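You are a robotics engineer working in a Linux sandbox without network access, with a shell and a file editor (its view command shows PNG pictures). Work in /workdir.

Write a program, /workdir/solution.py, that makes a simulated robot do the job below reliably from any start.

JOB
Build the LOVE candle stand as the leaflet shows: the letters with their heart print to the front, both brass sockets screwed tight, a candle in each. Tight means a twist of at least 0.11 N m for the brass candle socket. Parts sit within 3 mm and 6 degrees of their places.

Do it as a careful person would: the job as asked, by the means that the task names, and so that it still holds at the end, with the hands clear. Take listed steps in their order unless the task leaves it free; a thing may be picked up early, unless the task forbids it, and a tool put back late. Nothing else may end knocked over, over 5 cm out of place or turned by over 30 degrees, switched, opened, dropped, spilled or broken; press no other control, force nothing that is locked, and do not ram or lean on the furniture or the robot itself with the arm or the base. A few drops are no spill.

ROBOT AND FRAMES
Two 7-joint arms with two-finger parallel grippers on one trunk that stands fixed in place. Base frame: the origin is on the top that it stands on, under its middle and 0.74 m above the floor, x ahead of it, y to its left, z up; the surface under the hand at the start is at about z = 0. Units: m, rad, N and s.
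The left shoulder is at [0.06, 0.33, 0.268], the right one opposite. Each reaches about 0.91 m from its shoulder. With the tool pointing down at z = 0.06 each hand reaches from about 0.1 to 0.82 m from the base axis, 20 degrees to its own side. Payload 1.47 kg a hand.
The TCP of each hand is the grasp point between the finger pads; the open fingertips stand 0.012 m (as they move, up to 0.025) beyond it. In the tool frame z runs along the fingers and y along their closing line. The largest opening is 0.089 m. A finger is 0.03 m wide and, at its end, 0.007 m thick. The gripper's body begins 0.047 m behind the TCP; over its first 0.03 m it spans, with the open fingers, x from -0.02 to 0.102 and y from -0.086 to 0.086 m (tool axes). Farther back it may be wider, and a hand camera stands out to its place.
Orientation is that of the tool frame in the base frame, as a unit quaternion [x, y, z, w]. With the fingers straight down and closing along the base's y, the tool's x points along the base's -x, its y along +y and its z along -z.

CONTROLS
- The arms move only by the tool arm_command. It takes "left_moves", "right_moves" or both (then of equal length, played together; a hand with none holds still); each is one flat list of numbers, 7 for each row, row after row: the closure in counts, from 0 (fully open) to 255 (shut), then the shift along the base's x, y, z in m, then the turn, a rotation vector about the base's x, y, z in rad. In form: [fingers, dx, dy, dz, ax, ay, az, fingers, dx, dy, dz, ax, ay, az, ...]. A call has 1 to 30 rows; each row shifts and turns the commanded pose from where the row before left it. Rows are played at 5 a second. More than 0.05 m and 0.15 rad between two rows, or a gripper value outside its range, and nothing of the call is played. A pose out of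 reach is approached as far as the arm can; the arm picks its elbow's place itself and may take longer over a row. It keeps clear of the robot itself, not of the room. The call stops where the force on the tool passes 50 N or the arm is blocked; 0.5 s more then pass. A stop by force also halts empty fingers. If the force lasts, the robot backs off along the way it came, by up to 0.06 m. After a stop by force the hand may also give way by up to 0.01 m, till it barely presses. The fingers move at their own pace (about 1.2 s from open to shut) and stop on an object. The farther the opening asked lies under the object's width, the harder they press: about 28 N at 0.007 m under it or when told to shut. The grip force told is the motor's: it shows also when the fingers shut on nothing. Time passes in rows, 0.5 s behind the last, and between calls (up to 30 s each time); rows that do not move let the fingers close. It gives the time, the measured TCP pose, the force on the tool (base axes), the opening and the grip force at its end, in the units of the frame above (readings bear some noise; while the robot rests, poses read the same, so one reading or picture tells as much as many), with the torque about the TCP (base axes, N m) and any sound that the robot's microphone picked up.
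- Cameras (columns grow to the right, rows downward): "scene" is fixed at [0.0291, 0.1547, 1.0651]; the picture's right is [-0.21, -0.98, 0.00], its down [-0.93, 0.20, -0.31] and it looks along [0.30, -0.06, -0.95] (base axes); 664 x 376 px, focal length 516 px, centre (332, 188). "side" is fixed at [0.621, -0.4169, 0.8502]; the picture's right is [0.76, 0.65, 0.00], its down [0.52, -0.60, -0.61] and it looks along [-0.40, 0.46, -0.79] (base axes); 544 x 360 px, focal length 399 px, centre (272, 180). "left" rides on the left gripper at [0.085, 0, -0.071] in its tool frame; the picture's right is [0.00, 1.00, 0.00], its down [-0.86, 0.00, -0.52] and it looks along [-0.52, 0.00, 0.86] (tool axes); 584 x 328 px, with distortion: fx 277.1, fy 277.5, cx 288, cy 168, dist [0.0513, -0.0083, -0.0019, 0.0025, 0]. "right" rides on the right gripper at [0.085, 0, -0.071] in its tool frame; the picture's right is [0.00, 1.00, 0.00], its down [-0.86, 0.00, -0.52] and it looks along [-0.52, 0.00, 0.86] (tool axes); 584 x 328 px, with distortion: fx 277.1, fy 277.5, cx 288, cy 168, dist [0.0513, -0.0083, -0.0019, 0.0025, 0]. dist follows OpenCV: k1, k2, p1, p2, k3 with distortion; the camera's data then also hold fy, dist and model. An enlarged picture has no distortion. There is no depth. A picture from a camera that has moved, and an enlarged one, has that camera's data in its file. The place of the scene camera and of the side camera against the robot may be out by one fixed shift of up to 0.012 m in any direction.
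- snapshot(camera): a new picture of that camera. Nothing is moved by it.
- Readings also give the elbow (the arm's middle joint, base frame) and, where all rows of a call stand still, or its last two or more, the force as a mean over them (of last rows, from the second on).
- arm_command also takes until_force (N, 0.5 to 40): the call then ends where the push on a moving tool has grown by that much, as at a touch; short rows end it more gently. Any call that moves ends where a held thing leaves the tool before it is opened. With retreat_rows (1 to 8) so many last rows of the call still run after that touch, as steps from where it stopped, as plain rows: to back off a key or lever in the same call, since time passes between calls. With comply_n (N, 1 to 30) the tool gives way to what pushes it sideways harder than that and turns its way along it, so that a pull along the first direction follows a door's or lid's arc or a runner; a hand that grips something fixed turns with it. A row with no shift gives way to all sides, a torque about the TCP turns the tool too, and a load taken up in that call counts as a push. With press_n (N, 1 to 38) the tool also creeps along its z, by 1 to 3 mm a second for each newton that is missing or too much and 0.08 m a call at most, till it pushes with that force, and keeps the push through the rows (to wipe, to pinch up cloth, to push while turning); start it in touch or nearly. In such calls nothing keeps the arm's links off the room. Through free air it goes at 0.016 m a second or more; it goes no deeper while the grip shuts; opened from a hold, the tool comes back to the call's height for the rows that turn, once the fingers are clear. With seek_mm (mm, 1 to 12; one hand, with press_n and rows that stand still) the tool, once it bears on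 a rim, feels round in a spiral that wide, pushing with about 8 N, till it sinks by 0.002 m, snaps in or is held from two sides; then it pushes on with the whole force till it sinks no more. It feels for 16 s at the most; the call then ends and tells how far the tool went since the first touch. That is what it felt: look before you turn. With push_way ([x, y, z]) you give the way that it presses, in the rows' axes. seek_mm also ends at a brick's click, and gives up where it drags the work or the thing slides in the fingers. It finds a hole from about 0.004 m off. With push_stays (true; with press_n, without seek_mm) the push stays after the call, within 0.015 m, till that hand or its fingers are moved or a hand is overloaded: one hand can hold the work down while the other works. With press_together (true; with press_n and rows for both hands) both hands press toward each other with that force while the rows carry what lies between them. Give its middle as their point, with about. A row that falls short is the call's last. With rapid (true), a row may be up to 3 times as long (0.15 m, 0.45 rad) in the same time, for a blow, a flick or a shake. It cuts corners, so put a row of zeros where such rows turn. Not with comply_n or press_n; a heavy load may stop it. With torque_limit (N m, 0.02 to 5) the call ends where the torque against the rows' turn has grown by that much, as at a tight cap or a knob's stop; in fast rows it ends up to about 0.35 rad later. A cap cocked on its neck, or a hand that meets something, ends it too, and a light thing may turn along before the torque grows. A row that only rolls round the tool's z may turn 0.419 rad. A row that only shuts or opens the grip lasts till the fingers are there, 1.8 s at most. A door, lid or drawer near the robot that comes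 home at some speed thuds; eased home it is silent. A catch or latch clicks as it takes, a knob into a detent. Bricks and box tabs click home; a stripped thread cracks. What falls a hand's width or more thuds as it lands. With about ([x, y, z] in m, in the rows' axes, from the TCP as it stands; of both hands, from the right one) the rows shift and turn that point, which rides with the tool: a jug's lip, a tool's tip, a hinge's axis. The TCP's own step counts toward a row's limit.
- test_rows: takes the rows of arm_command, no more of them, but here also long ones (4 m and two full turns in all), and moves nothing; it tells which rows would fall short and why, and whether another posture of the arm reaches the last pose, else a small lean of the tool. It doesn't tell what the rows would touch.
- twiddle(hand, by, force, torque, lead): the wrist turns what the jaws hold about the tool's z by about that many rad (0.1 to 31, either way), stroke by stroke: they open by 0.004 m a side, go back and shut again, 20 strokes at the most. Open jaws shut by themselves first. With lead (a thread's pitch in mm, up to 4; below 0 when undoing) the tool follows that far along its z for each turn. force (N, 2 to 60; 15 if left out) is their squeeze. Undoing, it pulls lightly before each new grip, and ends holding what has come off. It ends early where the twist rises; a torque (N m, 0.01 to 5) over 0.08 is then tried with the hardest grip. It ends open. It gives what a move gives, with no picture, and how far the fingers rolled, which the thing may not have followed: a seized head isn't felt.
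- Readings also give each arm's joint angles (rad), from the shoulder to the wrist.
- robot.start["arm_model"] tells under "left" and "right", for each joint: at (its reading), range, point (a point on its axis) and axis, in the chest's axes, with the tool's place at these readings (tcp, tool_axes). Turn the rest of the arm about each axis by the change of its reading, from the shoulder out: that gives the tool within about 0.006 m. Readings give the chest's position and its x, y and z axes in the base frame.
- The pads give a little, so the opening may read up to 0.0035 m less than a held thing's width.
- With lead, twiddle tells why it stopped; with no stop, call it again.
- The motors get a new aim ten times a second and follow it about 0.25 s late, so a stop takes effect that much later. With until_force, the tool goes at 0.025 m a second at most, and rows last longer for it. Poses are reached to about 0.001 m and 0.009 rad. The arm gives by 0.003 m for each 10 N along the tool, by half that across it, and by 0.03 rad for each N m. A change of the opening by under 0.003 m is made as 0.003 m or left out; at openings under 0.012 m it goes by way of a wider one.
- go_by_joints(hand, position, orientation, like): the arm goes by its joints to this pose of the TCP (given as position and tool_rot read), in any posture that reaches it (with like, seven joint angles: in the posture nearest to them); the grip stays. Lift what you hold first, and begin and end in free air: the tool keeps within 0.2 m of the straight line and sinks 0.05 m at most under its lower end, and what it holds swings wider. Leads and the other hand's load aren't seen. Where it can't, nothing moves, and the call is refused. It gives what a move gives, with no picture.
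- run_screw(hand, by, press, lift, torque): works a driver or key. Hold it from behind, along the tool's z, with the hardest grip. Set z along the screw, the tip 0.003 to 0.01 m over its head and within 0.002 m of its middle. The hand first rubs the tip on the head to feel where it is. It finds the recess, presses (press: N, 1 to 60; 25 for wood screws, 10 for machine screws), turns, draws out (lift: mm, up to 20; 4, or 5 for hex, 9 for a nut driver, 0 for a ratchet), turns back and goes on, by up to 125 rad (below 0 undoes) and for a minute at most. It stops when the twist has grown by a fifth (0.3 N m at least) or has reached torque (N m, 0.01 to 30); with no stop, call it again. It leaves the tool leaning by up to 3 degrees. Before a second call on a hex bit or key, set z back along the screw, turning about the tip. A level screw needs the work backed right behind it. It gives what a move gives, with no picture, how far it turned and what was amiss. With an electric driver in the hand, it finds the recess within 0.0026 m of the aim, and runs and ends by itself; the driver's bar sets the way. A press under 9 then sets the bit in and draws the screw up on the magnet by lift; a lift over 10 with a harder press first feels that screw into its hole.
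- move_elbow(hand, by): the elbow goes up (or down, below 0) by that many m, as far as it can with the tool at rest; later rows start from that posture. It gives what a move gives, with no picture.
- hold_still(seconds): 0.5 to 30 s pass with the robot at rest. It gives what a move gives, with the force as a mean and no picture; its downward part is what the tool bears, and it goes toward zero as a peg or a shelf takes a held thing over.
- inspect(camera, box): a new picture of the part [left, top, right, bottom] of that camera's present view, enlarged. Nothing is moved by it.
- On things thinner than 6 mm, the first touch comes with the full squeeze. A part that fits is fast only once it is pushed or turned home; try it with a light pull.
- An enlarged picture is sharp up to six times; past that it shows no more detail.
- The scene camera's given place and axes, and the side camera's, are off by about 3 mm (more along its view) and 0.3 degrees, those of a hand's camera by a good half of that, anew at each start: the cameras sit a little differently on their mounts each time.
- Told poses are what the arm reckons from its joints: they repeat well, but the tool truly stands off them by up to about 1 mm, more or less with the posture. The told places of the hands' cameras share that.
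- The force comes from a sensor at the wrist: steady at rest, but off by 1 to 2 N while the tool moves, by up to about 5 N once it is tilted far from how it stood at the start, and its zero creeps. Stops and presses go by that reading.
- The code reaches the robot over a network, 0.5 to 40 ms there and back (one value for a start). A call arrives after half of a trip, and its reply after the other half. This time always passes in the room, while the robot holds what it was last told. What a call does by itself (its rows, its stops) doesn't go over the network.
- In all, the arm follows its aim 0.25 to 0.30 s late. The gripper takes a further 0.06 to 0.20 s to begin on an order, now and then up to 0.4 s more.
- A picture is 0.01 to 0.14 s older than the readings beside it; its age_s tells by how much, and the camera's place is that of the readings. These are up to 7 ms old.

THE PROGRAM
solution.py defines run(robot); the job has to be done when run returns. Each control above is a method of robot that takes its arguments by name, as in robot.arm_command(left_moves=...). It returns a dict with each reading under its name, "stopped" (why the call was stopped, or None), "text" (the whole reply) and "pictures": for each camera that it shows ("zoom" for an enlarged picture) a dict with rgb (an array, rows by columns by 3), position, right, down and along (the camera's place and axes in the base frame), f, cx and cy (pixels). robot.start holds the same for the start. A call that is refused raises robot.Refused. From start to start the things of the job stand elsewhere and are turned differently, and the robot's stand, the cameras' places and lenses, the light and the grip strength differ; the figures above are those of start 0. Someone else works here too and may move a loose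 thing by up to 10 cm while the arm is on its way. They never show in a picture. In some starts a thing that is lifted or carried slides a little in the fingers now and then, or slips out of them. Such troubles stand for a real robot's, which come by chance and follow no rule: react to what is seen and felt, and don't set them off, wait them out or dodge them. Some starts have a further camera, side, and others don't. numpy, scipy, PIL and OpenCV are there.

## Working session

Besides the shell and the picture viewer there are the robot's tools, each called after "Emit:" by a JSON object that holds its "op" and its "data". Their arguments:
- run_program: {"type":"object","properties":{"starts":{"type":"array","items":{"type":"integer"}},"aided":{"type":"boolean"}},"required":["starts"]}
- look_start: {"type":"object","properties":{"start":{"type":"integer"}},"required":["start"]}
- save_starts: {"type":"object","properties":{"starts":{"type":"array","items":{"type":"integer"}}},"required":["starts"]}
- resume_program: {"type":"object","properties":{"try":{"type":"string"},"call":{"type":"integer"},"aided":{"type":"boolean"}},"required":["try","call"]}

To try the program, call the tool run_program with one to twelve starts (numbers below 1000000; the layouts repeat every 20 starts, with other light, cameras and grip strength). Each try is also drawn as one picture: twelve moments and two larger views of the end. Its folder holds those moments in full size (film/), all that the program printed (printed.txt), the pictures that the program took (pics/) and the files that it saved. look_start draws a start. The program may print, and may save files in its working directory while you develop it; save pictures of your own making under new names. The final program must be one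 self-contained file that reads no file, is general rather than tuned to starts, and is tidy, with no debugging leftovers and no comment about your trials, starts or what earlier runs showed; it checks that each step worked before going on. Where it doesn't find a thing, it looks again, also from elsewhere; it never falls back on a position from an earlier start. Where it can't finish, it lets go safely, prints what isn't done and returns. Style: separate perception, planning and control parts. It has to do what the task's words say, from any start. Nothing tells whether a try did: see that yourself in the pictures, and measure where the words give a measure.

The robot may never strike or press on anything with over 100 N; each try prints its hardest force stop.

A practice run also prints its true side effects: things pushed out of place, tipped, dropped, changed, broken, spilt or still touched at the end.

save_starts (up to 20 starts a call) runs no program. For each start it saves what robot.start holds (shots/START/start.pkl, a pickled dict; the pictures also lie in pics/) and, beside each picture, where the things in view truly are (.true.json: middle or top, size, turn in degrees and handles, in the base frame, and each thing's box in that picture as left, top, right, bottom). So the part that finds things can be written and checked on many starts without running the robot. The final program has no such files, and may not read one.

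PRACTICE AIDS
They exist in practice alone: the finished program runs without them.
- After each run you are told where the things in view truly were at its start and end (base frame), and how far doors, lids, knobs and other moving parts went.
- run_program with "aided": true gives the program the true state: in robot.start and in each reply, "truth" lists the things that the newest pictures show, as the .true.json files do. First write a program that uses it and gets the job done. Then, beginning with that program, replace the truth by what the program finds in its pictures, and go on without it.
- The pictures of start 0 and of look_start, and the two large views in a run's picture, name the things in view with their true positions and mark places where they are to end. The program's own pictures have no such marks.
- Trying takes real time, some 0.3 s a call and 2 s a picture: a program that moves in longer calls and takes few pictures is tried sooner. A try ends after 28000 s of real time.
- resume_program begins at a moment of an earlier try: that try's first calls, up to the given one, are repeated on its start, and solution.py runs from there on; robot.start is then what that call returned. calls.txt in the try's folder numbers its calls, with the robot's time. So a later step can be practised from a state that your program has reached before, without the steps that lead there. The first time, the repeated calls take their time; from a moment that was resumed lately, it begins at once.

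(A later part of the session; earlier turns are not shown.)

```bash
cd /workdir && cat src/e_planning.py
```

```text
# =============================================================================
# Planning: arm postures
# =============================================================================

class Kinematics:
    """One arm's joints, from the model that the robot gives of itself."""

    LIMIT_MARGINS = np.array([0.9, 0.3, 0.6, 0.3, 0.3, 0.3, 0.45])
    HOUSING_OFFSET, HOUSING_EXTRA_ROOM = 0.08, 0.055

    def __init__(self, model, chest):
        self.rest = np.array(model["at"])
        self.low, self.high = np.array(model["range"]).T
        self.points = carry(chest, model["point"])
        self.axes = unit(np.array(model["axis"]) @ chest[:3, :3].T)
        axes = Rotation.from_matrix(np.array(model["tool_axes"]).T).as_matrix()
        self.tool = chest @ frame(axes, model["tcp"])
        self.shoulder = self.points[0]
        self.outward = np.sign(self.shoulder[1])
        self.by_wall = self.outward > 0
        self.elbow_room = max(abs(self.shoulder[1]) + 0.04, self.outward * self.points[3, 1])

    def forward(self, joints):
        """The tool's pose, three places on the forearm, and how each joint shifts and turns the tool.

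        The places are the elbow, the wrist, and the motor's housing that stands out beside the wrist.
        """
        chain, points, axes = np.eye(4), [], []
        for point, axis, angle in zip(self.points, self.axes, joints - self.rest):
            points.append(carry(chain, point))
            axes.append(chain[:3, :3] @ axis)
            spin = cv2.Rodrigues(axis * angle)[0]
            chain = chain @ frame(spin, point - spin @ point)
        tool, forearm = chain @ self.tool, points[3:5] + [points[4] + self.HOUSING_OFFSET * axes[5]]
        return tool, forearm, np.hstack([np.cross(axes, tool[:3, 3] - points), axes]).T

    def strain(self, joints, tool, seed):
        """What a posture lacks: the tool off its pose, joints near their ends or in line, the elbow out of place."""
        reached, (elbow, *_), slopes = self.forward(joints)
        twist = cv2.Rodrigues(reached[:3, :3] @ tool[:3, :3].T)[0].ravel()
        near_end = 1 - np.minimum(joints - self.low, self.high - joints) / self.LIMIT_MARGINS
        agility = np.linalg.svd(slopes * np.repeat([1.0, 0.3], 3)[:, None], compute_uv=False)[-1]
        ahead, out, height = (elbow - self.shoulder) * (1, self.outward, 1)
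        faults = np.r_[2 * near_end, (0.07 - agility) / 0.025, (out - 0.015) / 0.025, (-0.15 - out) / 0.05,
                       (0.08 - height) / 0.03, self.by_wall * (-0.14 - ahead) / 0.02]
        return np.r_[(reached[:3, 3] - tool[:3, 3]) / MM, 300 * twist, np.maximum(0, faults),
                     0.5 * joints[2], 0.05 * (joints - seed)]

    def posture(self, tool):
        """The least strained joint angles that hold the tool at its pose, and their cost, which grows by the wall."""
        fits = [least_squares(self.strain, np.clip(seed, self.low + 0.01, self.high - 0.01), args=(tool, seed),
                              bounds=(self.low, self.high), max_nfev=40, ftol=1e-3) for seed in self._seeds(tool)]
        best = min(fits, key=lambda f: f.cost)
        return best.x, best.cost + self.by_wall * (max(0.0, self.outreach(best.x) - self.elbow_room) / 0.01) ** 2

    def _seeds(self, tool):
        for swing in (0.8, -0.8):
            joints = np.array([self.axes[0][2] * self.bearing(tool), -0.5, swing, 2.4, 0.0, 1.2, 0.0])
            joints[6] = wrap(self.wrist_sense * (heading_of(tool) - heading_of(self.forward(joints)[0])))
            yield joints

    def trace(self, joints, poses):
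        """The postures in which the arm follows the poses: it moves its joints as little as it can."""
        path = [joints]
        for pose in poses:
            for _ in range(3):
                tool, _, slopes = self.forward(joints)
                miss = np.r_[pose[:3, 3] - tool[:3, 3], rotvec(pose @ inverse(tool))]
                wanted = joints + np.linalg.lstsq(slopes, miss, rcond=0.003)[0]
                free = (wanted > self.low) & (wanted < self.high)
                joints = np.clip(joints + np.linalg.lstsq(slopes * free, miss, rcond=0.003)[0], self.low, self.high)
            path.append(joints)

    def reaches(self, joints, poses):
        return distance(self.forward(self.trace(joints, poses)[-1])[0], poses[-1]) < 3 * MM

    def outreach(self, joints):
        """How far to its side the elbow stands. By the wall, the wrist's housing counts too, less its extra room."""
        elbow, _, housing = self.forward(joints)[1]
        return max(self.outward * elbow[1], self.by_wall * (housing[1] - self.HOUSING_EXTRA_ROOM))

    def elbow_excess(self, path, allowance=0.0):
        """How far the arm gets beyond the elbow's room, or beyond where it sets out, in these postures."""
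        out = [self.outreach(joints) for joints in path]
        return max(out) - max(out[0], self.elbow_room + allowance)

    def spares_wall(self, joints, poses):
        """Whether the arm stays off the wall, if there is one at its side, while the tool follows the poses."""
        return not self.by_wall or self.elbow_excess(self.trace(joints, poses), 0.03) < 0.01

    def excess(self, joints, poses):
        """The elbow's excess as the tool follows the poses.

        More is added where the tool falls short, or where a joint nears its end: there the elbow may swing round.
        """
        path = self.trace(joints, poses)
        room = np.minimum(path - self.low, self.high - path).min()
        short = max(distance(self.forward(posture)[0], pose) for posture, pose in zip(path[1:], poses))
        return (max(0.0, self.elbow_excess(path)) + (0.03 + 0.1 * self.by_wall) * ramp(room, 0.1, 0.02)
                + 0.1 * ramp(short, 4 * MM, 10 * MM))

    @property
    def wrist_sense(self):
        """+1 if the last joint turns a tool that points down anticlockwise, else -1."""
        return -np.sign(self.axes[6] @ self.tool[:3, 2])

    def bearing(self, tool):
        return np.arctan2(*(tool[:2, 3] - self.shoulder[:2])[::-1])

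    def spin_between(self, tool, joints, goal, goal_joints):
        """The yaw from one pose to the next, the way round that the wrist's range allows."""
        about = self.wrist_sense * (goal_joints[6] - joints[6]) + self.bearing(goal) - self.bearing(tool)
        return about + wrap(heading_of(goal) - heading_of(tool) - about)


# =============================================================================
# Planning: paths that keep clear
# =============================================================================

SLIDE_ROOM, TRAVEL_HEIGHT = 20 * MM, 0.22
Crossing = collections.namedtuple("Crossing", "excess poses")
Swing = collections.namedtuple("Swing", "leaving arriving posture")


def between(start, goal, spin=None, stride=0.04):
    """Poses along a straight move, each within a row's reach of the last; spin is its yaw."""
    spin = wrap(heading_of(goal) - heading_of(start)) if spin is None else spin
    lean = rotvec(turn(z=-spin) @ goal @ inverse(start))
    way = goal[:3, 3] - start[:3, 3]
    count = int(max(np.linalg.norm(way) / stride, (abs(spin) + np.linalg.norm(lean)) / 0.14)) + 1
    return [frame((turn(z=t * spin) @ turn(*t * lean) @ start)[:3, :3], start[:3, 3] + t * way)
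            for t in np.arange(1, count + 1) / count]


def waiting_pose(scene, outward):
    """Where a hand waits: high up, on its own side of the stand."""
    y = 0.3 * outward if scene.stand is None else np.clip(scene.stand.pose[1, 3] + 0.4 * outward, -0.5, 0.5)
    return shift(0.42, y, 0.30) @ pointing_down(np.pi)


class Obstacles:
    """The table, the walls beyond it, its things and the other arm, as points to keep away from.

    The essential ones leave the other arm to the robot's own care, and take the walls a little less cautiously.
    """

    def __init__(self, scene, things, columns, other_arm=()):
        skins = [carry(pose, shape.skin) for shape, pose in things + columns + list(other_arm)]
        self.points = np.vstack(skins)
        self.on_table = self.points[:sum(len(skin) for skin in skins[:len(things)])]
        self.far_corner, self.bumps = scene.far_corner() + (0 if other_arm else (0.01, 0.03)), scene.bumps
        self.essential = Obstacles(scene, things, columns) if other_arm else self

    def forearm_room(self, elbow, wrist):
        """The least distance from the line of a forearm to the table or a thing on it."""
        return np.linalg.norm(self.on_table[:, None] - np.linspace(wrist, elbow, 6), axis=2).min(initial=wrist[2])

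    @staticmethod
    def bodies(opening, load):
        """The hand and its load, as things posed in the tool frame."""
        return [Thing(make_hand(round(opening / MM)), np.eye(4))] + ([load] if load else [])

    def within_walls(self, tool, opening, load):
        """The pose, drawn back as far as the hand or its load would reach beyond the free room."""
        corners = np.vstack([carry(tool @ offset, shape.corners) for shape, offset in self.bodies(opening, load)])
        return shift(*np.minimum(0, self.far_corner - corners[:, :2].max(axis=0))) @ tool

    def clearance(self, tools, opening, load=None, floor=0.0):
        """The least room, up to 3 cm, around the hand and its load over these poses.

        Whatever lies under the floor height is left out.
        """
        points, least = self.points[self.points[:, 2] >= floor], 0.03
        for tool, (shape, offset) in itertools.product(tools, self.bodies(opening, load)):
            corners = carry(tool @ offset, shape.corners)
            least = min(least, (self.far_corner - corners[:, :2]).min(), least if floor else corners[:, 2].min())
            local = carry(inverse(tool @ offset), points)
            local = local[np.linalg.norm(local - shape.middle, axis=1) < shape.radius + 0.03]
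            for solid in shape.solids:
                low, high = solid.corners.min(axis=0) - 0.03, solid.corners.max(axis=0) + 0.03
                least = solid.distance(local[np.all((local > low) & (local < high), axis=1)]).min(initial=least)
        return least

    def passage(self, poses, opening, load, lowest):
        """The poses at the lowest height of the TCP at which all is clear, even if the load slides down."""
        best, poses = (-np.inf, None), [self.within_walls(pose, opening, load) for pose in poses]
        for height in np.arange(lowest, max(lowest, 0.34) + 0.01, 0.015):
            level = [at_height(pose, height) for pose in poses]
            room = self.clearance([raised(pose, -SLIDE_ROOM) for pose in level], opening, load)
            best = max(best, (room, level), key=lambda option: round(option[0], 3))
            if room > 0.016:
                break
        return best[1]


def crossing(kinematics, obstacles, start, joints, goal, lowest, opening, load):
    """A level way from over start to over goal, as low as can be. It bends away from the robot to spare the elbow."""
    spin, ways = kinematics.spin_between(start, joints, goal, kinematics.posture(goal)[0]), []
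    for leaving, arriving in ((0.0, 0.0), (0.3, 0.0), (0.0, 0.3), (0.38, 0.0), (0.38, 0.38)):
        out, back = (shift(x=max(0.0, x - pose[0, 3])) @ pose for x, pose in ((leaving, start), (arriving, goal)))
        poses = between(start, out, stride=0.03) + between(out, back, spin, 0.03) + between(back, goal, stride=0.03)
        poses = obstacles.essential.passage([start] + poses, opening, load, lowest)
        whole = between(start, poses[0]) + poses + between(poses[-1], goal)
        ways.append(Crossing(kinematics.excess(joints, whole), poses))
        if not ways[-1].excess:
            break
    return min(ways, key=lambda way: round(way.excess, 2))


def swing(kinematics, obstacles, start, joints, goal, lowest, opening, load):
    """A way by the joints from over start to over goal, to the posture that leads down to the best one there."""
    goal_joints = kinematics.posture(goal)[0]
    heights = np.arange(lowest, max(lowest, 0.29) + 0.01, 0.03)
    for (around, allowance), height in itertools.product(((obstacles, 0.0), (obstacles.essential, 0.02)), heights):
        leaving, arriving = (at_height(pose, max(height, pose[2, 3])) for pose in (start, goal))
        first = kinematics.trace(joints, between(start, leaving))[-1]
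        last = kinematics.trace(goal_joints, between(goal, arriving))[-1]
        path = np.linspace(first, last, int(np.abs(last - first).max() / 0.12) + 3)
        room = around.clearance([kinematics.forward(joints)[0] for joints in path], opening, load)
        if room > 0.025 and kinematics.elbow_excess(path, allowance) < 0.01:
            return Swing(leaving, arriving, last)
    return None


def viewpoints(kinematics, mount, obstacles, point, standoff, sides):
    """Tool poses that aim the hand's camera at a point from several sides, as far as they can be taken."""
    for side in sides:
        tool = pointing_down(kinematics.bearing(shift(*point)) + np.pi + side)
        camera = tool @ mount
        tool = shift(*(point - standoff * camera[:3, 2] - camera[:3, 3])) @ tool
        if obstacles.clearance([tool], FULL_OPENING) > 0.025 and kinematics.posture(tool)[1] < 1.0:
            yield tool


# =============================================================================
# Planning: how to take a part, where to bring it, and how to turn it
# =============================================================================

JAW_ROOM, FOREARM_ROOM = 20 * MM, 0.10


@dataclasses.dataclass(eq=False)
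class Grasp:
    """The tool's pose in a part's frame, the part's width between the pads, and how much wider the jaws come down."""

    tool: np.ndarray
    width: float
    cost: float
    room: float = JAW_ROOM

    @property
    def opening(self):
        return self.width + self.room


Transfer = collections.namedtuple("Transfer", "cost grasp source target")
Drag = collections.namedtuple("Drag", "cost start end")
NO_TRANSFER, NO_DRAG = Transfer(np.inf, None, None, None), Drag(np.inf, None, None)
SOCKET_GRASP = Grasp(shift(z=32 * MM) @ pointing_down(0), 2 * SOCKET_RADIUS, 0.0)


def upright_grasps(shape):
    """Ways to hold an upright part."""
    if shape is SOCKET:
        return [SOCKET_GRASP]
    if shape is CANDLE:
        return [Grasp(shift(z=85 * MM) @ pointing_down(0), 2 * CANDLE_RADIUS, 0.0)]
    middle = -8 * MM if shape.name == "L" else 0.0
    return [Grasp(shift(middle, 0, 40 * MM + 0.01 * pitch) @ pointing_down(yaw) @ turn(y=pitch),
                  LETTER_THICKNESS, 0.4 * pitch) for pitch in (0.0, 0.25, 0.5) for yaw in (np.pi, 0.0)]


def fallen_grasps(shape, pose, leans, shares, rooms=(JAW_ROOM,)):
    """Ways to hold a part however it lies, clear of the ground.

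    The fingers lean by these angles, and stand off the part's middle by these shares of its length.
    Where the part widens toward a pad's rim it is a wedge, and may be squeezed out.
    """
    corners, length = carry(pose, shape.corners), np.ptp(shape.corners[:, 2])
    across = [unit(np.cross(pose[:3, 2], UP))] if shape.walls and abs(pose[2, 2]) < 0.9 else list(pose[:3, :2].T)
    across += [pose[:3, 2]] * (shape is SOCKET)
    axes = [sign * axis for axis in across if abs(axis[2]) < 0.5 for sign in (1, -1)]
    for share, lean, y in itertools.product(shares, leans, axes):
        x = unit(np.cross(UP, y))
        anchor = carry(pose, shape.middle) + share * length * (pose[:3, 2] if abs(pose[:3, 2] @ y) < 0.5 else x)
        tool = frame(np.column_stack([x, y, np.cross(x, y)]), anchor) @ turn(y=lean) @ shift(z=-10 * MM)
        fingers = carry(tool, make_hand(round(np.ptp(corners @ y) / MM), False).corners)
        tool = raised(tool, max(0.0, corners[:, 2].min() + 2 * MM - fingers[:, 2].min()))
        skin = carry(inverse(tool) @ pose, shape.fine_skin)
        near = skin[(np.abs(skin[:, 0]) < 17 * MM) & (skin[:, 2] < finger_reach(0.03))]
        pinched = near[(np.abs(near[:, 0]) < 11 * MM) & (near[:, 2] < finger_reach(0.03) - 3 * MM), 1]
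        wedge = np.ptp(near[:, 1]) - np.ptp(pinched) if len(pinched) > 40 else np.inf
        if wedge < 4 * MM:
            tool = inverse(pose) @ tool @ shift(y=(near[:, 1].max() + near[:, 1].min()) / 2)
            cost = 2.5 * abs(share - 0.2) + 0.3 * abs(lean - 0.4) + 12 * ramp(wedge, 0.5 * MM, 2 * MM)
            yield from (Grasp(tool, np.ptp(near[:, 1]), cost + (room < JAW_ROOM), room) for room in rooms)


def alike(shape, pose):
    """The poses that are the same to a part: an upright round one may be turned about its axis."""
    return [pose @ turn(z=yaw) for yaw in np.arange(24 if shape.walls and abs(pose[2, 2]) > 0.9 else 1) * np.pi / 12]


def descent(tool):
    return [raised(tool, height) for height in (0.0, 0.02, 0.045, 0.07, 0.11)]


def has_room(obstacles, tool, opening):
    return all(obstacles.clearance([pose], opening) > 1 * MM for pose in descent(tool))


def hand_cost(kinematics, obstacles, tool, opening):
    """How awkward it is to come down to this pose with the jaws open; infinite if it cannot be done."""
    if not has_room(obstacles, tool, opening):
        return np.inf
    way, (joints, cost) = descent(tool), kinematics.posture(tool)
    if cost > 4.0 or not kinematics.reaches(joints, between(tool, at_height(tool, TRAVEL_HEIGHT + 0.02))):
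        return np.inf
    if obstacles.forearm_room(*kinematics.forward(joints)[1][:2]) < FOREARM_ROOM:
        return np.inf
    tight = ramp(obstacles.clearance(way, opening, floor=0.04), 0.02, 0.0)
    bumped = sum(gap(tool, bump) < 0.02 and angle_between(tool, bump) < 0.6 for bump in obstacles.bumps)
    return cost + 0.02 * joints[6] ** 2 + tight + 5 * bumped + 30 * kinematics.excess(joints, way)


def fitting(obstacles, poses, grasps):
    """The grasps for which there is room at one of the part's poses, the best first."""
    return (grasp for grasp in sorted(grasps, key=lambda g: g.cost)
            if any(has_room(obstacles, pose @ grasp.tool, grasp.opening) for pose in poses))


def handiest(kinematics, obstacles, poses, grasp):
    """Of the part's poses, the one at which this grasp is least awkward, after its cost."""
    costs = [hand_cost(kinematics, obstacles, pose @ grasp.tool, grasp.opening) for pose in poses]
    return min(zip(costs, poses), key=lambda option: option[0], default=(np.inf, None))


def plan_transfer(kinematics, obstacles, part, targets, grasps):
    """The best way for one arm to take a part and bring it to one of the target poses."""
    best = NO_TRANSFER
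    for grasp in itertools.islice(fitting(obstacles, targets, grasps), 10):
        if grasp.cost >= best.cost:
            break
        taking, source = handiest(kinematics, obstacles, alike(*part), grasp)
        if grasp.cost + taking >= best.cost:
            continue
        leaving, target = handiest(kinematics, obstacles, targets, grasp)
        cost = grasp.cost + taking + leaving
        if cost < best.cost:
            start, goal = source @ grasp.tool, raised(target @ grasp.tool, 0.015)
            way = crossing(kinematics, obstacles, start, kinematics.posture(start)[0], goal,
                           max(start[2, 3], goal[2, 3]) + 0.03, grasp.width, Thing(part.shape, inverse(grasp.tool)))
            best = min(best, Transfer(cost + 30 * way.excess, grasp, source, target), key=lambda t: t.cost)
    return best


def free_spots(scene, kinematics, obstacles, count=5):
    """Places on the bare table within an arm's easy reach, with as much room around them as can be had."""
    ys = [thing.middle[1] for thing in scene.boards() + [scene.stand]]
    spots = np.array(list(itertools.product(np.arange(0.14, 0.52, 0.02), np.arange(min(ys), max(ys) + 0.01, 0.02))))
    room = KDTree(obstacles.points[obstacles.points[:, 2] < 0.2, :2]).query(spots)[0]
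    reach = np.linalg.norm(spots - kinematics.shoulder[:2], axis=1)
    usable = (room > 0.045) & (reach > 0.24) & (kinematics.outward * (spots[:, 1] - ys[-1]) > -0.1)
    merit, chosen = np.where(usable, np.minimum(room, 0.09) - 0.05 * np.abs(spots[:, 1] - ys[-1]), -np.inf), []
    while len(chosen) < count and np.isfinite(merit.max()):
        chosen.append(spots[merit.argmax()])
        merit[np.linalg.norm(spots - chosen[-1], axis=1) < 0.08] = -np.inf
    return chosen


def on_spots(shape, attitude, spots):
    """Poses of a part in this attitude on the table at the spots, facing eight ways."""
    places = [(x, y, 0, yaw) for x, y in spots for yaw in np.arange(8) * np.pi / 4]
    return list(spread_over(shape, grounded(shape, attitude), np.reshape(places, (-1, 4))))


def plan_righting(kinematics, obstacles, part, spots):
    """A transfer that stands a fallen part up, or else lays it down where that can be done next."""
    def rights(grasp):
        return grasp.tool[2, 2] < -0.45

    def awkwardness(pose):
        best = sorted(filter(rights, fallen_grasps(shape, pose, [0.7], shares)), key=lambda grasp: grasp.cost)[:2]
        return min([10.0] + [hand_cost(kinematics, obstacles, pose @ grasp.tool, grasp.opening) for grasp in best])

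    shape, pose = part
    leans, shares = np.arange(-0.6, 1.1, 0.2), (-0.4, -0.2, 0.0, 0.2, 0.35, 0.48)
    grasps = list(fitting(obstacles, alike(*part)[::3], fallen_grasps(shape, pose, leans, shares, (JAW_ROOM, 9 * MM))))
    plan = plan_transfer(kinematics, obstacles, part, on_spots(shape, np.eye(4), spots), filter(rights, grasps))
    if plan.cost < 10 or not grasps:
        return plan
    lowered = turn(*(tilt_of(pose) - np.pi / 2) * unit(np.cross(pose[:3, 2], UP))) @ pose
    lying = on_spots(shape, lowered if abs(pose[2, 2]) < 0.9 else turn(x=np.pi / 2), spots)
    for then, target in sorted(zip(map(awkwardness, lying), lying), key=lambda option: option[0])[:8]:
        if 10 + then < plan.cost - 1:
            other = plan_transfer(kinematics, obstacles, part, [raised(target, 15 * MM)], grasps)
            plan = min(plan, other._replace(cost=10 + then + other.cost), key=lambda p: p.cost)
    return plan


def plan_drag(kinematics, obstacles, part):
    """Where to press the shut fingers on a part that is hemmed in, and where to draw them to make room around it."""
    def drawback(way):
        drawn = (skin + way)[:, :2]
        return 0.1 * np.linalg.norm(way) - min(around.query(drawn)[0].min(), (corner - drawn).min(), 0.04)

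    skin, heights, floor = carry(part.pose, part.shape.skin), obstacles.points[:, 2], part.bottom + 3 * MM
    around, corner = KDTree(obstacles.points[(heights > floor) & (heights < 0.2), :2]), obstacles.far_corner
    inward = np.minimum(skin[:, :2].mean(axis=0), corner - 0.01)
    spot = skin[KDTree(skin[:, :2]).query(inward, 40)[1]].mean(axis=0)
    spot[2] = skin[np.linalg.norm((skin - spot)[:, :2], axis=1) < 12 * MM, 2].max()
    obstacles = obstacles.essential
    tools = [shift(*spot) @ pointing_down(yaw) @ turn(y=lean) @ shift(z=-finger_reach(0.0))
             for yaw in np.arange(12) * np.pi / 6 for lean in (0.0, 0.3, -0.3, 0.6, 0.85)]
    starts = [(hand_cost(kinematics, obstacles, tool, 0.0) + np.pi - tilt_of(tool), tool) for tool in tools]
    starts = sorted((start for start in starts if np.isfinite(start[0])), key=lambda start: start[0])
    ways = [carry(turn(z=yaw), (length, 0, 0)) for yaw in np.arange(16) * np.pi / 8
            for length in (0.02, 0.04, 0.06, 0.09)]
    for way, (cost, tool) in itertools.product(sorted(ways, key=drawback), starts):
        load, path = Thing(part.shape, inverse(tool) @ part.pose), between(tool, shift(*way) @ tool, stride=0.01)
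        at_first = min(0.0, obstacles.clearance([tool], 0.0, load, floor))
        if (obstacles.clearance(path, 0.0, load, floor) > at_first - 1 * MM
                and np.isfinite(hand_cost(kinematics, obstacles, path[-1], 0.0))):
            return Drag(cost + 100 * drawback(way), tool, path[-1])
    return NO_DRAG


def screwing_arc(kinematics, obstacles, position):
    """The heading at which a clockwise stroke about a position starts, and how far it may turn."""
    step, opening = np.pi / 12, SOCKET_GRASP.opening
    headings = kinematics.bearing(shift(*position)) + np.pi + np.arange(9, -10, -1) * step
    clear = [obstacles.clearance([shift(*position) @ pointing_down(h)], opening, floor=0.04) > 8 * MM for h in headings]
    for steps in range(15, 3, -1):
        starts = [k for k in range(len(headings) - steps) if all(clear[k:k + steps + 1])]
        if starts:
            return headings[starts[len(starts) // 2]], steps * step
    return None
```

```bash
cd /workdir && cat src/g_control.py src/i_survey.py src/j_job.py
```

```text
# =============================================================================
# Control: one arm with its gripper and camera
# =============================================================================

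class Setback(Exception):
    """A step did not go as planned. The place, if known, is where a part has gone astray."""

    def __init__(self, message, place=None):
        super().__init__(message)
        self.place = place


class NoRoom(Setback):
    """A move was left undone, because the arm would have come too near the wall."""


class Arm:
    """Moves one hand and takes its pictures. The readings are shared between both arms."""

    MAX_ROWS = 30

    def __init__(self, robot, readings, side):
        self.robot, self.readings, self.side = robot, readings, side
        chest = frame(np.array(readings["chest axes"]).T, readings["chest position"])
        self.kinematics = Kinematics(readings["arm_model"][side], chest)
        self.outward = self.kinematics.outward
        self.aim, self.closure, self.load, self.load_width = self.tool, 0.0, None, 0.0
        self.mount_error, self.calibrated = np.eye(4), False
        wide = View(readings["pictures"][side])
        self.mount, self.wide = inverse(self.tool) @ wide.told, wide

    def _reading(self, name):
        return np.array(self.readings[f"{self.side}_{name}"])

    @property
    def tool(self):
        return frame(Rotation.from_quat(self._reading("tool_rot")).as_matrix(), self._reading("position"))

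    @property
    def joints(self):
        return self._reading("joint angles")

    @property
    def elbow(self):
        return self._reading("elbow")

    @property
    def opening(self):
        return float(self._reading("width"))

    @property
    def force(self):
        return self._reading("ft_force")

    @property
    def twist(self):
        return self._reading("torque")[2]

    @property
    def held(self):
        """The load as a thing in the base frame."""
        return Thing(self.load.shape, self.tool @ self.load.pose)

    def _order(self, control, **arguments):
        """Calls one of the robot's moves, and tells why it stopped, if it did."""
        reply = control(**arguments)
        self.readings.update({k: v for k, v in reply.items() if k != "pictures"})
        if self.load and self.opening < self.load_width - 6 * MM:
            lost, self.load, self.aim = self.held, None, self.tool
            raise Setback(f"the {lost.shape.name} has slipped out of the fingers", lost.middle)
        return reply["stopped"]

    def _rows(self, start, poses):
        steps = [np.r_[self.closure, b[:3, 3] - a[:3, 3], rotvec(b @ inverse(a))]
                 for a, b in zip([start] + poses, poses)]
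        return {f"{self.side}_moves": np.concatenate(steps).tolist()}

    def follow(self, poses, **options):
        """Plays a row for each pose, and tells why it stopped, if it did.

        The joints settle a little off their aim, so the aim is only drawn toward the reading.
        """
        for k in range(0, len(poses), self.MAX_ROWS):
            part = poses[k:k + self.MAX_ROWS]
            if not self.kinematics.spares_wall(self.joints, part):
                raise NoRoom(f"the {self.side} arm would come too near the wall")
            stopped = self._order(self.robot.arm_command, **self._rows(self.aim, part), **options)
            if stopped or distance(part[-1], self.tool) > 2 * MM or angle_between(part[-1], self.tool) > 0.03:
                self.aim = self.tool
            else:
                self.aim = midway(part[-1], self.tool, 0.3)
            if stopped or distance(part[-1], self.tool) > 10 * MM:
                return stopped
        return None

    def _is_at(self, goal):
        return distance(goal, self.tool) < 5 * MM and angle_between(goal, self.tool) < 0.05

    def _check_arrival(self, goal, stopped=None):
        if stopped or not self._is_at(goal):
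            raise Setback(f"the {self.side} hand did not get there: {stopped or 'out of reach'}")

    def move(self, *goals, stride=0.04):
        """Goes straight from goal to goal, or raises a Setback."""
        legs = zip((self.aim,) + goals, goals)
        poses = [pose for leg in legs for pose in between(*leg, stride=stride)]
        goal, stopped = goals[-1], self.follow(poses + [goals[-1]])
        if not stopped and not self._is_at(goal) and distance(goal, self.tool) < 0.02:
            stopped = self.follow(between(self.aim, goal, stride=stride) + [goal])
        self._check_arrival(goal, stopped)

    def feel_down(self, goal, force=5, stride=4 * MM):
        """Goes to the goal slowly, and tells whether something stopped it."""
        touched = self.follow(between(self.aim, goal, stride=stride), until_force=force) is not None
        if not touched:
            self._check_arrival(goal)
        return touched

    def rest(self, rows=2, **options):
        return self.follow([self.aim] * rows, **options)

    def set_opening(self, opening):
        self.closure = float(np.clip(255 * (1 - opening / FULL_OPENING), 0, 255))
        self.rest(1)

    def go_by_joints(self, goal, posture):
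        """Goes to the goal in this posture, and tells whether the robot has found a way."""
        orientation = Rotation.from_matrix(goal[:3, :3]).as_quat()
        try:
            stopped = self._order(self.robot.go_by_joints, hand=self.side, position=goal[:3, 3].tolist(),
                                  orientation=orientation.tolist(), like=posture.tolist())
        except self.robot.Refused:
            return False
        self.aim = self.tool
        if stopped:
            raise Setback(f"the {self.side} hand did not get there: {stopped}")
        return True

    def look(self, point=None, radius=None):
        """The hand camera's whole picture, or the part of it around a point, enlarged.

        The camera's told place shifts a little against the tool's; a load keeps its place before the camera.
        """
        if point is None:
            picture = self.robot.snapshot(camera=self.side)["pictures"][self.side]
        else:
            self.wide.pose = self.tool @ self.mount @ self.mount_error
            size = self.wide.size
            share = np.clip(2 * radius * self.wide.pixels_per_metre(point) / size[1], 0.2, 0.95)
            corner = np.clip(self.wide.project(point) - share * size / 2, 0, (1 - share) * size)
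            box = [int(v) for v in np.r_[corner, corner + share * size]]
            picture = self.robot.inspect(camera=self.side, box=box)["pictures"]["zoom"]
        view = View(picture, self.mount_error, [(make_hand(round(self.opening / MM), False), self.tool)])
        before, self.mount = self.mount, inverse(self.tool) @ view.told
        if self.load:
            self.load.pose = self.mount @ inverse(before) @ self.load.pose
        return view


# =============================================================================
# The job: looking about
# =============================================================================

TABLE = ((0.10, 0.62), (-0.62, 0.64))
BEHIND = ((0.40, 0.90), (-0.50, 0.50))
SIDES = (-0.7, 0.7, 0.0, 1.6, -1.6, 2.3, -2.3, 2.8, -2.8)


class Surveyor:
    """Takes the hands' cameras about the table, and keeps the scene up to date."""

    def __init__(self, robot, hands, scene):
        self.robot, self.hands, self.scene = robot, hands, scene

    def hands_for(self, point):
        """Both hands, first the one on whose side of the stand the point lies."""
        return sorted(self.hands, key=lambda hand: hand.outward * (self.scene.stand.pose[1, 3] - point[1]))

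    def make_room_for(self, hand):
        for other in self.hands:
            if other is not hand:
                other.wait_aside()

    def tour(self, hand, point, sides):
        """Takes the hand from one viewpoint on a point to the next, leaving out those that it has no room to get to."""
        self.make_room_for(hand)
        hand.set_opening(FULL_OPENING)
        for tool in viewpoints(hand.kinematics, hand.mount, hand.obstacles(), point, 0.3, sides):
            try:
                hand.travel(tool)
            except NoRoom:
                continue
            yield tool

    def overview(self):
        """Pictures of the whole table, two by each hand."""
        views = []
        for hand in self.hands:
            hand.set_opening(FULL_OPENING)
            hand.wait_aside()
            views.append(hand.look())
        for hand in self.hands:
            hand.travel(shift(0.45, 0.1 * hand.outward, 0.30) @ pointing_down(np.pi + 0.5 * hand.outward))
            views.append(hand.look())
            hand.wait_aside()
        return views

    def find_fixtures(self):
        scene, views = self.scene, self.overview()
        stands = identify(views, [STAND], lambda shape: [shift(z=STAND_TOP)], TABLE, [], 0.3)
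        if not stands:
            raise Setback("the stand is not to be seen")
        if scene.stand and abs(wrap(yaw_of(stands[0].pose) - yaw_of(scene.stand.pose))) > np.pi / 2:
            stands[0].pose = stands[0].pose @ turn(z=np.pi)
        above = View(self.robot.snapshot(camera="scene")["pictures"]["scene"])
        boards = identify(views, BOARDS, lambda shape: [shift(z=BOARD_TOP)], TABLE, stands, 0.35)
        latest = {thing.shape: thing for thing in scene.fixtures + boards + [find_leaflet(views + [above], BEHIND)]
                  if thing}
        scene.stand, scene.fixtures = stands[0], list(latest.values())
        left = self.hands[0].kinematics
        left.elbow_room = max(left.elbow_room, scene.far_corner()[1] - 0.13)

    def calibrate_camera(self, hand):
        """Turns the hand over the stand to learn how its camera sits, and just how the stand lies."""
        self.make_room_for(hand)
        stand, views = self.scene.stand, []
        over = shift(*stand.pose[:2, 3], 0.16)
        for side in (-1.6, -0.55, 0.55, 1.6):
            hand.travel(over @ pointing_down(hand.kinematics.bearing(over) + np.pi + side))
            views.append(hand.look())
        error, seen = max((calibrate(views, stand.pose @ turn(z=yaw)) for yaw in (0, np.pi)),
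                          key=lambda result: result[1].support)
        if seen.support < 0.8:
            raise Setback("the stand does not show clearly")
        hand.mount_error, hand.calibrated, stand.pose = error, True, seen.pose

    @staticmethod
    def look_closer(hand, seen, views, spread, blockers):
        """Fits a thing again, with an enlarged picture of it added to the views.

        For an upright thing that picture alone may vouch; a tilted one is too easily made of other things' edges.
        """
        close = hand.look(seen.middle, 1.3 * seen.shape.radius)
        seen = fit(views + [close], *seen, spread, 2 * MM, blockers, shift(*seen.middle))
        if tilt_of(seen.pose) > 0.1:
            return seen
        return max(seen, Sighting(*seen, [close], blockers), key=lambda s: s.support)

    def review_seats(self):
        """Looks at the stand from two sides, and notes which parts are in their seats."""
        scene, stand, views = self.scene, self.scene.stand, []
        hand = max(self.hands, key=lambda h: h.outward * (stand.pose[1, 3] - 0.05))
        square = wrap(2 * (yaw_of(stand.pose) + np.pi / 2 - hand.kinematics.bearing(stand.pose))) / 2
        sides = square + np.array([-0.4, 0.4, 0.0, -0.8, 0.8])
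        for _ in itertools.islice(self.tour(hand, stand.middle + 0.04 * UP, sides), 2):
            views += [hand.look(carry(stand.pose, (x, 0, 0.04)), 0.1) for x in (-0.09, 0.09)]
        hand.refit(stand, views, ON_TABLE)
        before, scene.filled = scene.filled, []
        for seat in before + [seat for seat in SEATS if seat not in before][:1]:
            blockers = [stand] + [Thing(other.shape, scene.seat_pose(other)) for other in before if other is not seat]
            guesses = [raised(scene.seat_pose(seat), rise) for rise in (0, 2 * MM, THREAD_LENGTH)]
            seen = max((fit(views, seat.shape, guess, IN_SEAT, 2 * MM, blockers)
                        for guess in guesses[:3 if seat.shape is SOCKET else 1]), key=lambda s: s.support)
            if 0.3 < seen.support < 0.65:
                seen = self.look_closer(hand, seen, views, IN_SEAT, blockers)
            if seen.support < (0.45 if seat in before else 0.55) or not scene.is_in(seat, seen):
                continue
            if seat.shape is SOCKET and seat not in before:
                scene.loose.append(Thing(SOCKET, shift(*seen.pose[:3, 3])))
            elif seat.shape.name in "OV" and print_faces_front(views, *seen, blockers) is False:
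                scene.loose.append(Thing(seat.shape, scene.seat_pose(seat) @ turn(z=np.pi)))
            else:
                scene.filled.append(seat)

    def examine(self, point, reach, shapes, fallen=False, most_views=5):
        """Looks at a place from several sides for missing parts of these shapes: upright ones, or fallen ones too."""
        def rests_of(shape):
            return upright_rests(shape) + (fallen_rests(shape) if fallen else [])

        scene, hand, views = self.scene, self.hands_for(point)[0], []
        area, rocking = tuple((c - reach, c + reach) for c in point[:2]), 0.3 * fallen
        for _ in itertools.islice(self.tour(hand, point, SIDES), most_views):
            views.append(hand.look(point, 1.3 * reach))
            wanted = [shape for shape in scene.missing() if shape in shapes] * (len(views) > 1)
            for part in identify(views, wanted, rests_of, area, scene.things(), 0.4, rocking):
                if fallen or part.support < 0.7:
                    spread = (2 * MM, 2 * MM, 3 * MM * fallen, 0.045 * fallen, 0.045 * fallen, 0.05)
                    part = self.look_closer(hand, part, views, spread, scene.things())
                if part.support > (0.64 if fallen else 0.6):
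                    self.admit(part, views)
            if not any(shape in shapes for shape in scene.missing()):
                return

    def admit(self, part, views):
        """Adds a part to the scene; an upright O or V only once its printed side is known."""
        if tilt_of(part.pose) < 0.05:
            part.pose = placed(*part.pose[:3, 3], yaw_of(part.pose))
            front = part.shape.name not in "OV" or print_faces_front(views, *part, self.scene.things())
            if front is None:
                return
            part.pose = part.pose @ turn(z=0 if front else np.pi)
        self.scene.loose.append(part)

    def sweep(self, shape, place):
        """Searches the table for a part, in ever wider circles about the place where it went astray."""
        scene = self.scene
        right = min(thing.middle[1] for thing in scene.boards() + [scene.stand]) - 0.25
        ys = np.arange(scene.far_corner()[1] - 0.06, right, -0.15)
        grid = itertools.product(np.arange(0.16, 0.56, 0.13), ys, [0.02])
        for point in [np.r_[place[:2], 0.02]] + sorted(map(np.array, grid), key=lambda p: np.linalg.norm(p - place)):
            if shape in scene.missing():
                self.examine(point, 0.1, [shape], fallen=True, most_views=3)

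    def survey(self, place):
        """Finds everything anew. The place is where a part has last gone astray, if any has."""
        scene = self.scene
        self.find_fixtures()
        scene.loose = []
        if all(hand.calibrated for hand in self.hands):
            self.review_seats()
        for hand in self.hands:
            if not hand.calibrated:
                self.calibrate_camera(hand)
        for board in scene.boards():
            shapes = list(LETTERS.values()) if board.shape is LETTER_BOARD else [SOCKET, CANDLE]
            if any(shape in shapes for shape in scene.missing()):
                self.examine(board.middle + 0.04 * UP, 0.11, shapes)
        for shape in dict.fromkeys(scene.missing()):
            self.sweep(shape, scene.stand.middle if place is None else place)


# =============================================================================
# The job: building the stand
# =============================================================================

class Job:
    ROUNDS = 14

    def __init__(self, robot):
        readings, self.scene = dict(robot.start), Scene()
        self.hands = [Hand(robot, readings, side, self.scene) for side in ("left", "right")]
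        self.surveyor, self.refused = Surveyor(robot, self.hands, self.scene), robot.Refused
        self.attempts = collections.Counter()

    def plan_aside(self, part):
        """The next step toward standing a part on a free spot: a plan, the hand for it, and the part that it moves.

        Where the part is hard to get at, that is a neighbour, if one can be taken; else the part may be dragged.
        """
        def best_of(planner, moved):
            options = [(planner(hand.kinematics, hand.obstacles([moved]), moved), hand, moved) for hand in self.hands]
            return min(options, key=lambda option: option[0].cost + 2 * self.attempts[moved.shape, option[1]])

        def righting(kinematics, obstacles, moved):
            return plan_righting(kinematics, obstacles, moved, free_spots(self.scene, kinematics, obstacles))

        own = best_of(righting, part)
        hard = own[0].grasp is None or self.scene.bumped_at(part)
        options = itertools.chain((best_of(righting, other) for other in self.scene.beside(part) * hard), [own],
                                  (best_of(plan_drag, fallen) for fallen in [part] if tilt_of(part.pose) > 0.05))
        for option in options:
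            if np.isfinite(option[0].cost):
                return option
        raise Setback(f"the {part.shape.name} is out of reach", part.middle)

    def stand_aside(self, part):
        """Stands a part upright on a free spot, or comes a step nearer to that, and looks how things then rest."""
        plan, hand, part = self.plan_aside(part)
        self.attempts[part.shape, hand] += 1
        self.surveyor.make_room_for(hand)
        if isinstance(plan, Drag):
            place = hand.drag(part, plan)
        else:
            part.pose = plan.source
            hand.take_fallen(part, plan.grasp)
            hand.lift()
            place = hand.set_down(plan.target).middle
        hand.withdraw()
        self.surveyor.sweep(part.shape, place)

    def stand_up_fallen(self):
        for _ in range(8):
            fallen = [part for part in self.scene.loose if tilt_of(part.pose) > 0.05]
            if not fallen:
                return
            self.stand_aside(fallen[0])
        raise Setback(f"the {fallen[0].shape.name} does not stay upright")

    def plan_for(self, seat, part):
        """The transfer of an upright part to the seat, the hand for it and, for a socket, the arc to turn it in."""
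        goal, options = self.scene.seat_pose(seat), []
        for hand in self.surveyor.hands_for(part.middle):
            obstacles, targets, arc = hand.obstacles([part]), alike(seat.shape, goal), None
            if seat.shape is SOCKET:
                arc = screwing_arc(hand.kinematics, obstacles, (goal @ SOCKET_GRASP.tool)[:3, 3])
                targets = [placed(*goal[:3, 3], arc[0])] if arc else []
            plan = plan_transfer(hand.kinematics, obstacles, part, targets, upright_grasps(seat.shape))
            reaching_over = len(options) * (0.5 + 3 * hand.kinematics.by_wall)
            plan = plan._replace(cost=plan.cost + reaching_over + self.attempts[seat, hand])
            options.append((plan, hand, part, arc))
            if plan.cost < 1.0:
                break
        return min(options, key=lambda option: option[0].cost)

    def choose(self, seat):
        """The best plan for a seat. While there is none, it stands aside what may be in the way, or else the part."""
        def room_left_by(other):
            return 0.1 if other is part else min(gap(other.pose, pose) for pose in (part.pose, scene.seat_pose(seat)))

        scene = self.scene
        for _ in range(4):
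            parts = [part for part in scene.loose if part.shape is seat.shape]
            parts = [part for part in parts if scene.is_in(seat, part)] or parts
            if not parts:
                raise Setback(f"the {seat.name} is not to be seen")
            plan, hand, part, arc = min((self.plan_for(seat, part) for part in parts), key=lambda p: p[0].cost)
            if plan.grasp is not None:
                return plan, hand, part, arc
            self.stand_aside(min(scene.loose, key=room_left_by))
            self.stand_up_fallen()
        raise Setback(f"the {seat.name} is out of reach")

    def fill(self, seat):
        scene, (plan, hand, part, arc) = self.scene, self.choose(seat)
        started = seat.shape is SOCKET and scene.is_in(seat, part)
        self.attempts[seat, hand] += 1
        self.surveyor.make_room_for(hand)
        part.pose = at_height(plan.target, part.pose[2, 3]) if started else plan.source
        turned = inverse(scene.seat_pose(seat)) @ plan.target
        hand.take(part, plan.grasp)
        if not started:
            hand.lift()
            hand.carry_to(seat, turned)
            hand.put_in(seat, turned)
        if arc:
            hand.screw(seat, *arc)
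        else:
            hand.let_go()
            hand.check_seat(seat)
        scene.filled.append(seat)

    def undone(self):
        return [seat for seat in SEATS if seat not in self.scene.filled]

    def build(self):
        """Works through the seats in rounds. After a setback it frees its hands and looks at everything anew."""
        place, setbacks = None, collections.Counter()
        for _ in range(self.ROUNDS):
            try:
                for hand in self.hands:
                    part = hand.withdraw()
                    place = place if part is None else part.middle
                self.surveyor.survey(place)
                self.stand_up_fallen()
                for seat in self.undone():
                    self.fill(seat)
                self.surveyor.review_seats()
                if not self.undone():
                    return
            except (Setback, self.refused) as setback:
                print(f"Setback: {setback}.")
                place = place if getattr(setback, "place", None) is None else setback.place
                setbacks[str(setback), len(self.undone())] += 1
                if max(setbacks.values()) == 4:
                    return

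    def finish(self):
        """Leaves both hands empty and clear of the things, and reports."""
        for step in [hand.withdraw for hand in self.hands] + [hand.wait_aside for hand in self.hands]:
            try:
                step()
            except (Setback, self.refused) as setback:
                print(f"Setback: {setback}.")
        print("Not done: " + ", ".join(seat.name for seat in self.undone()) if self.undone() else "Done.")


def run(robot):
    job = Job(robot)
    try:
        job.build()
    finally:
        job.finish()
```

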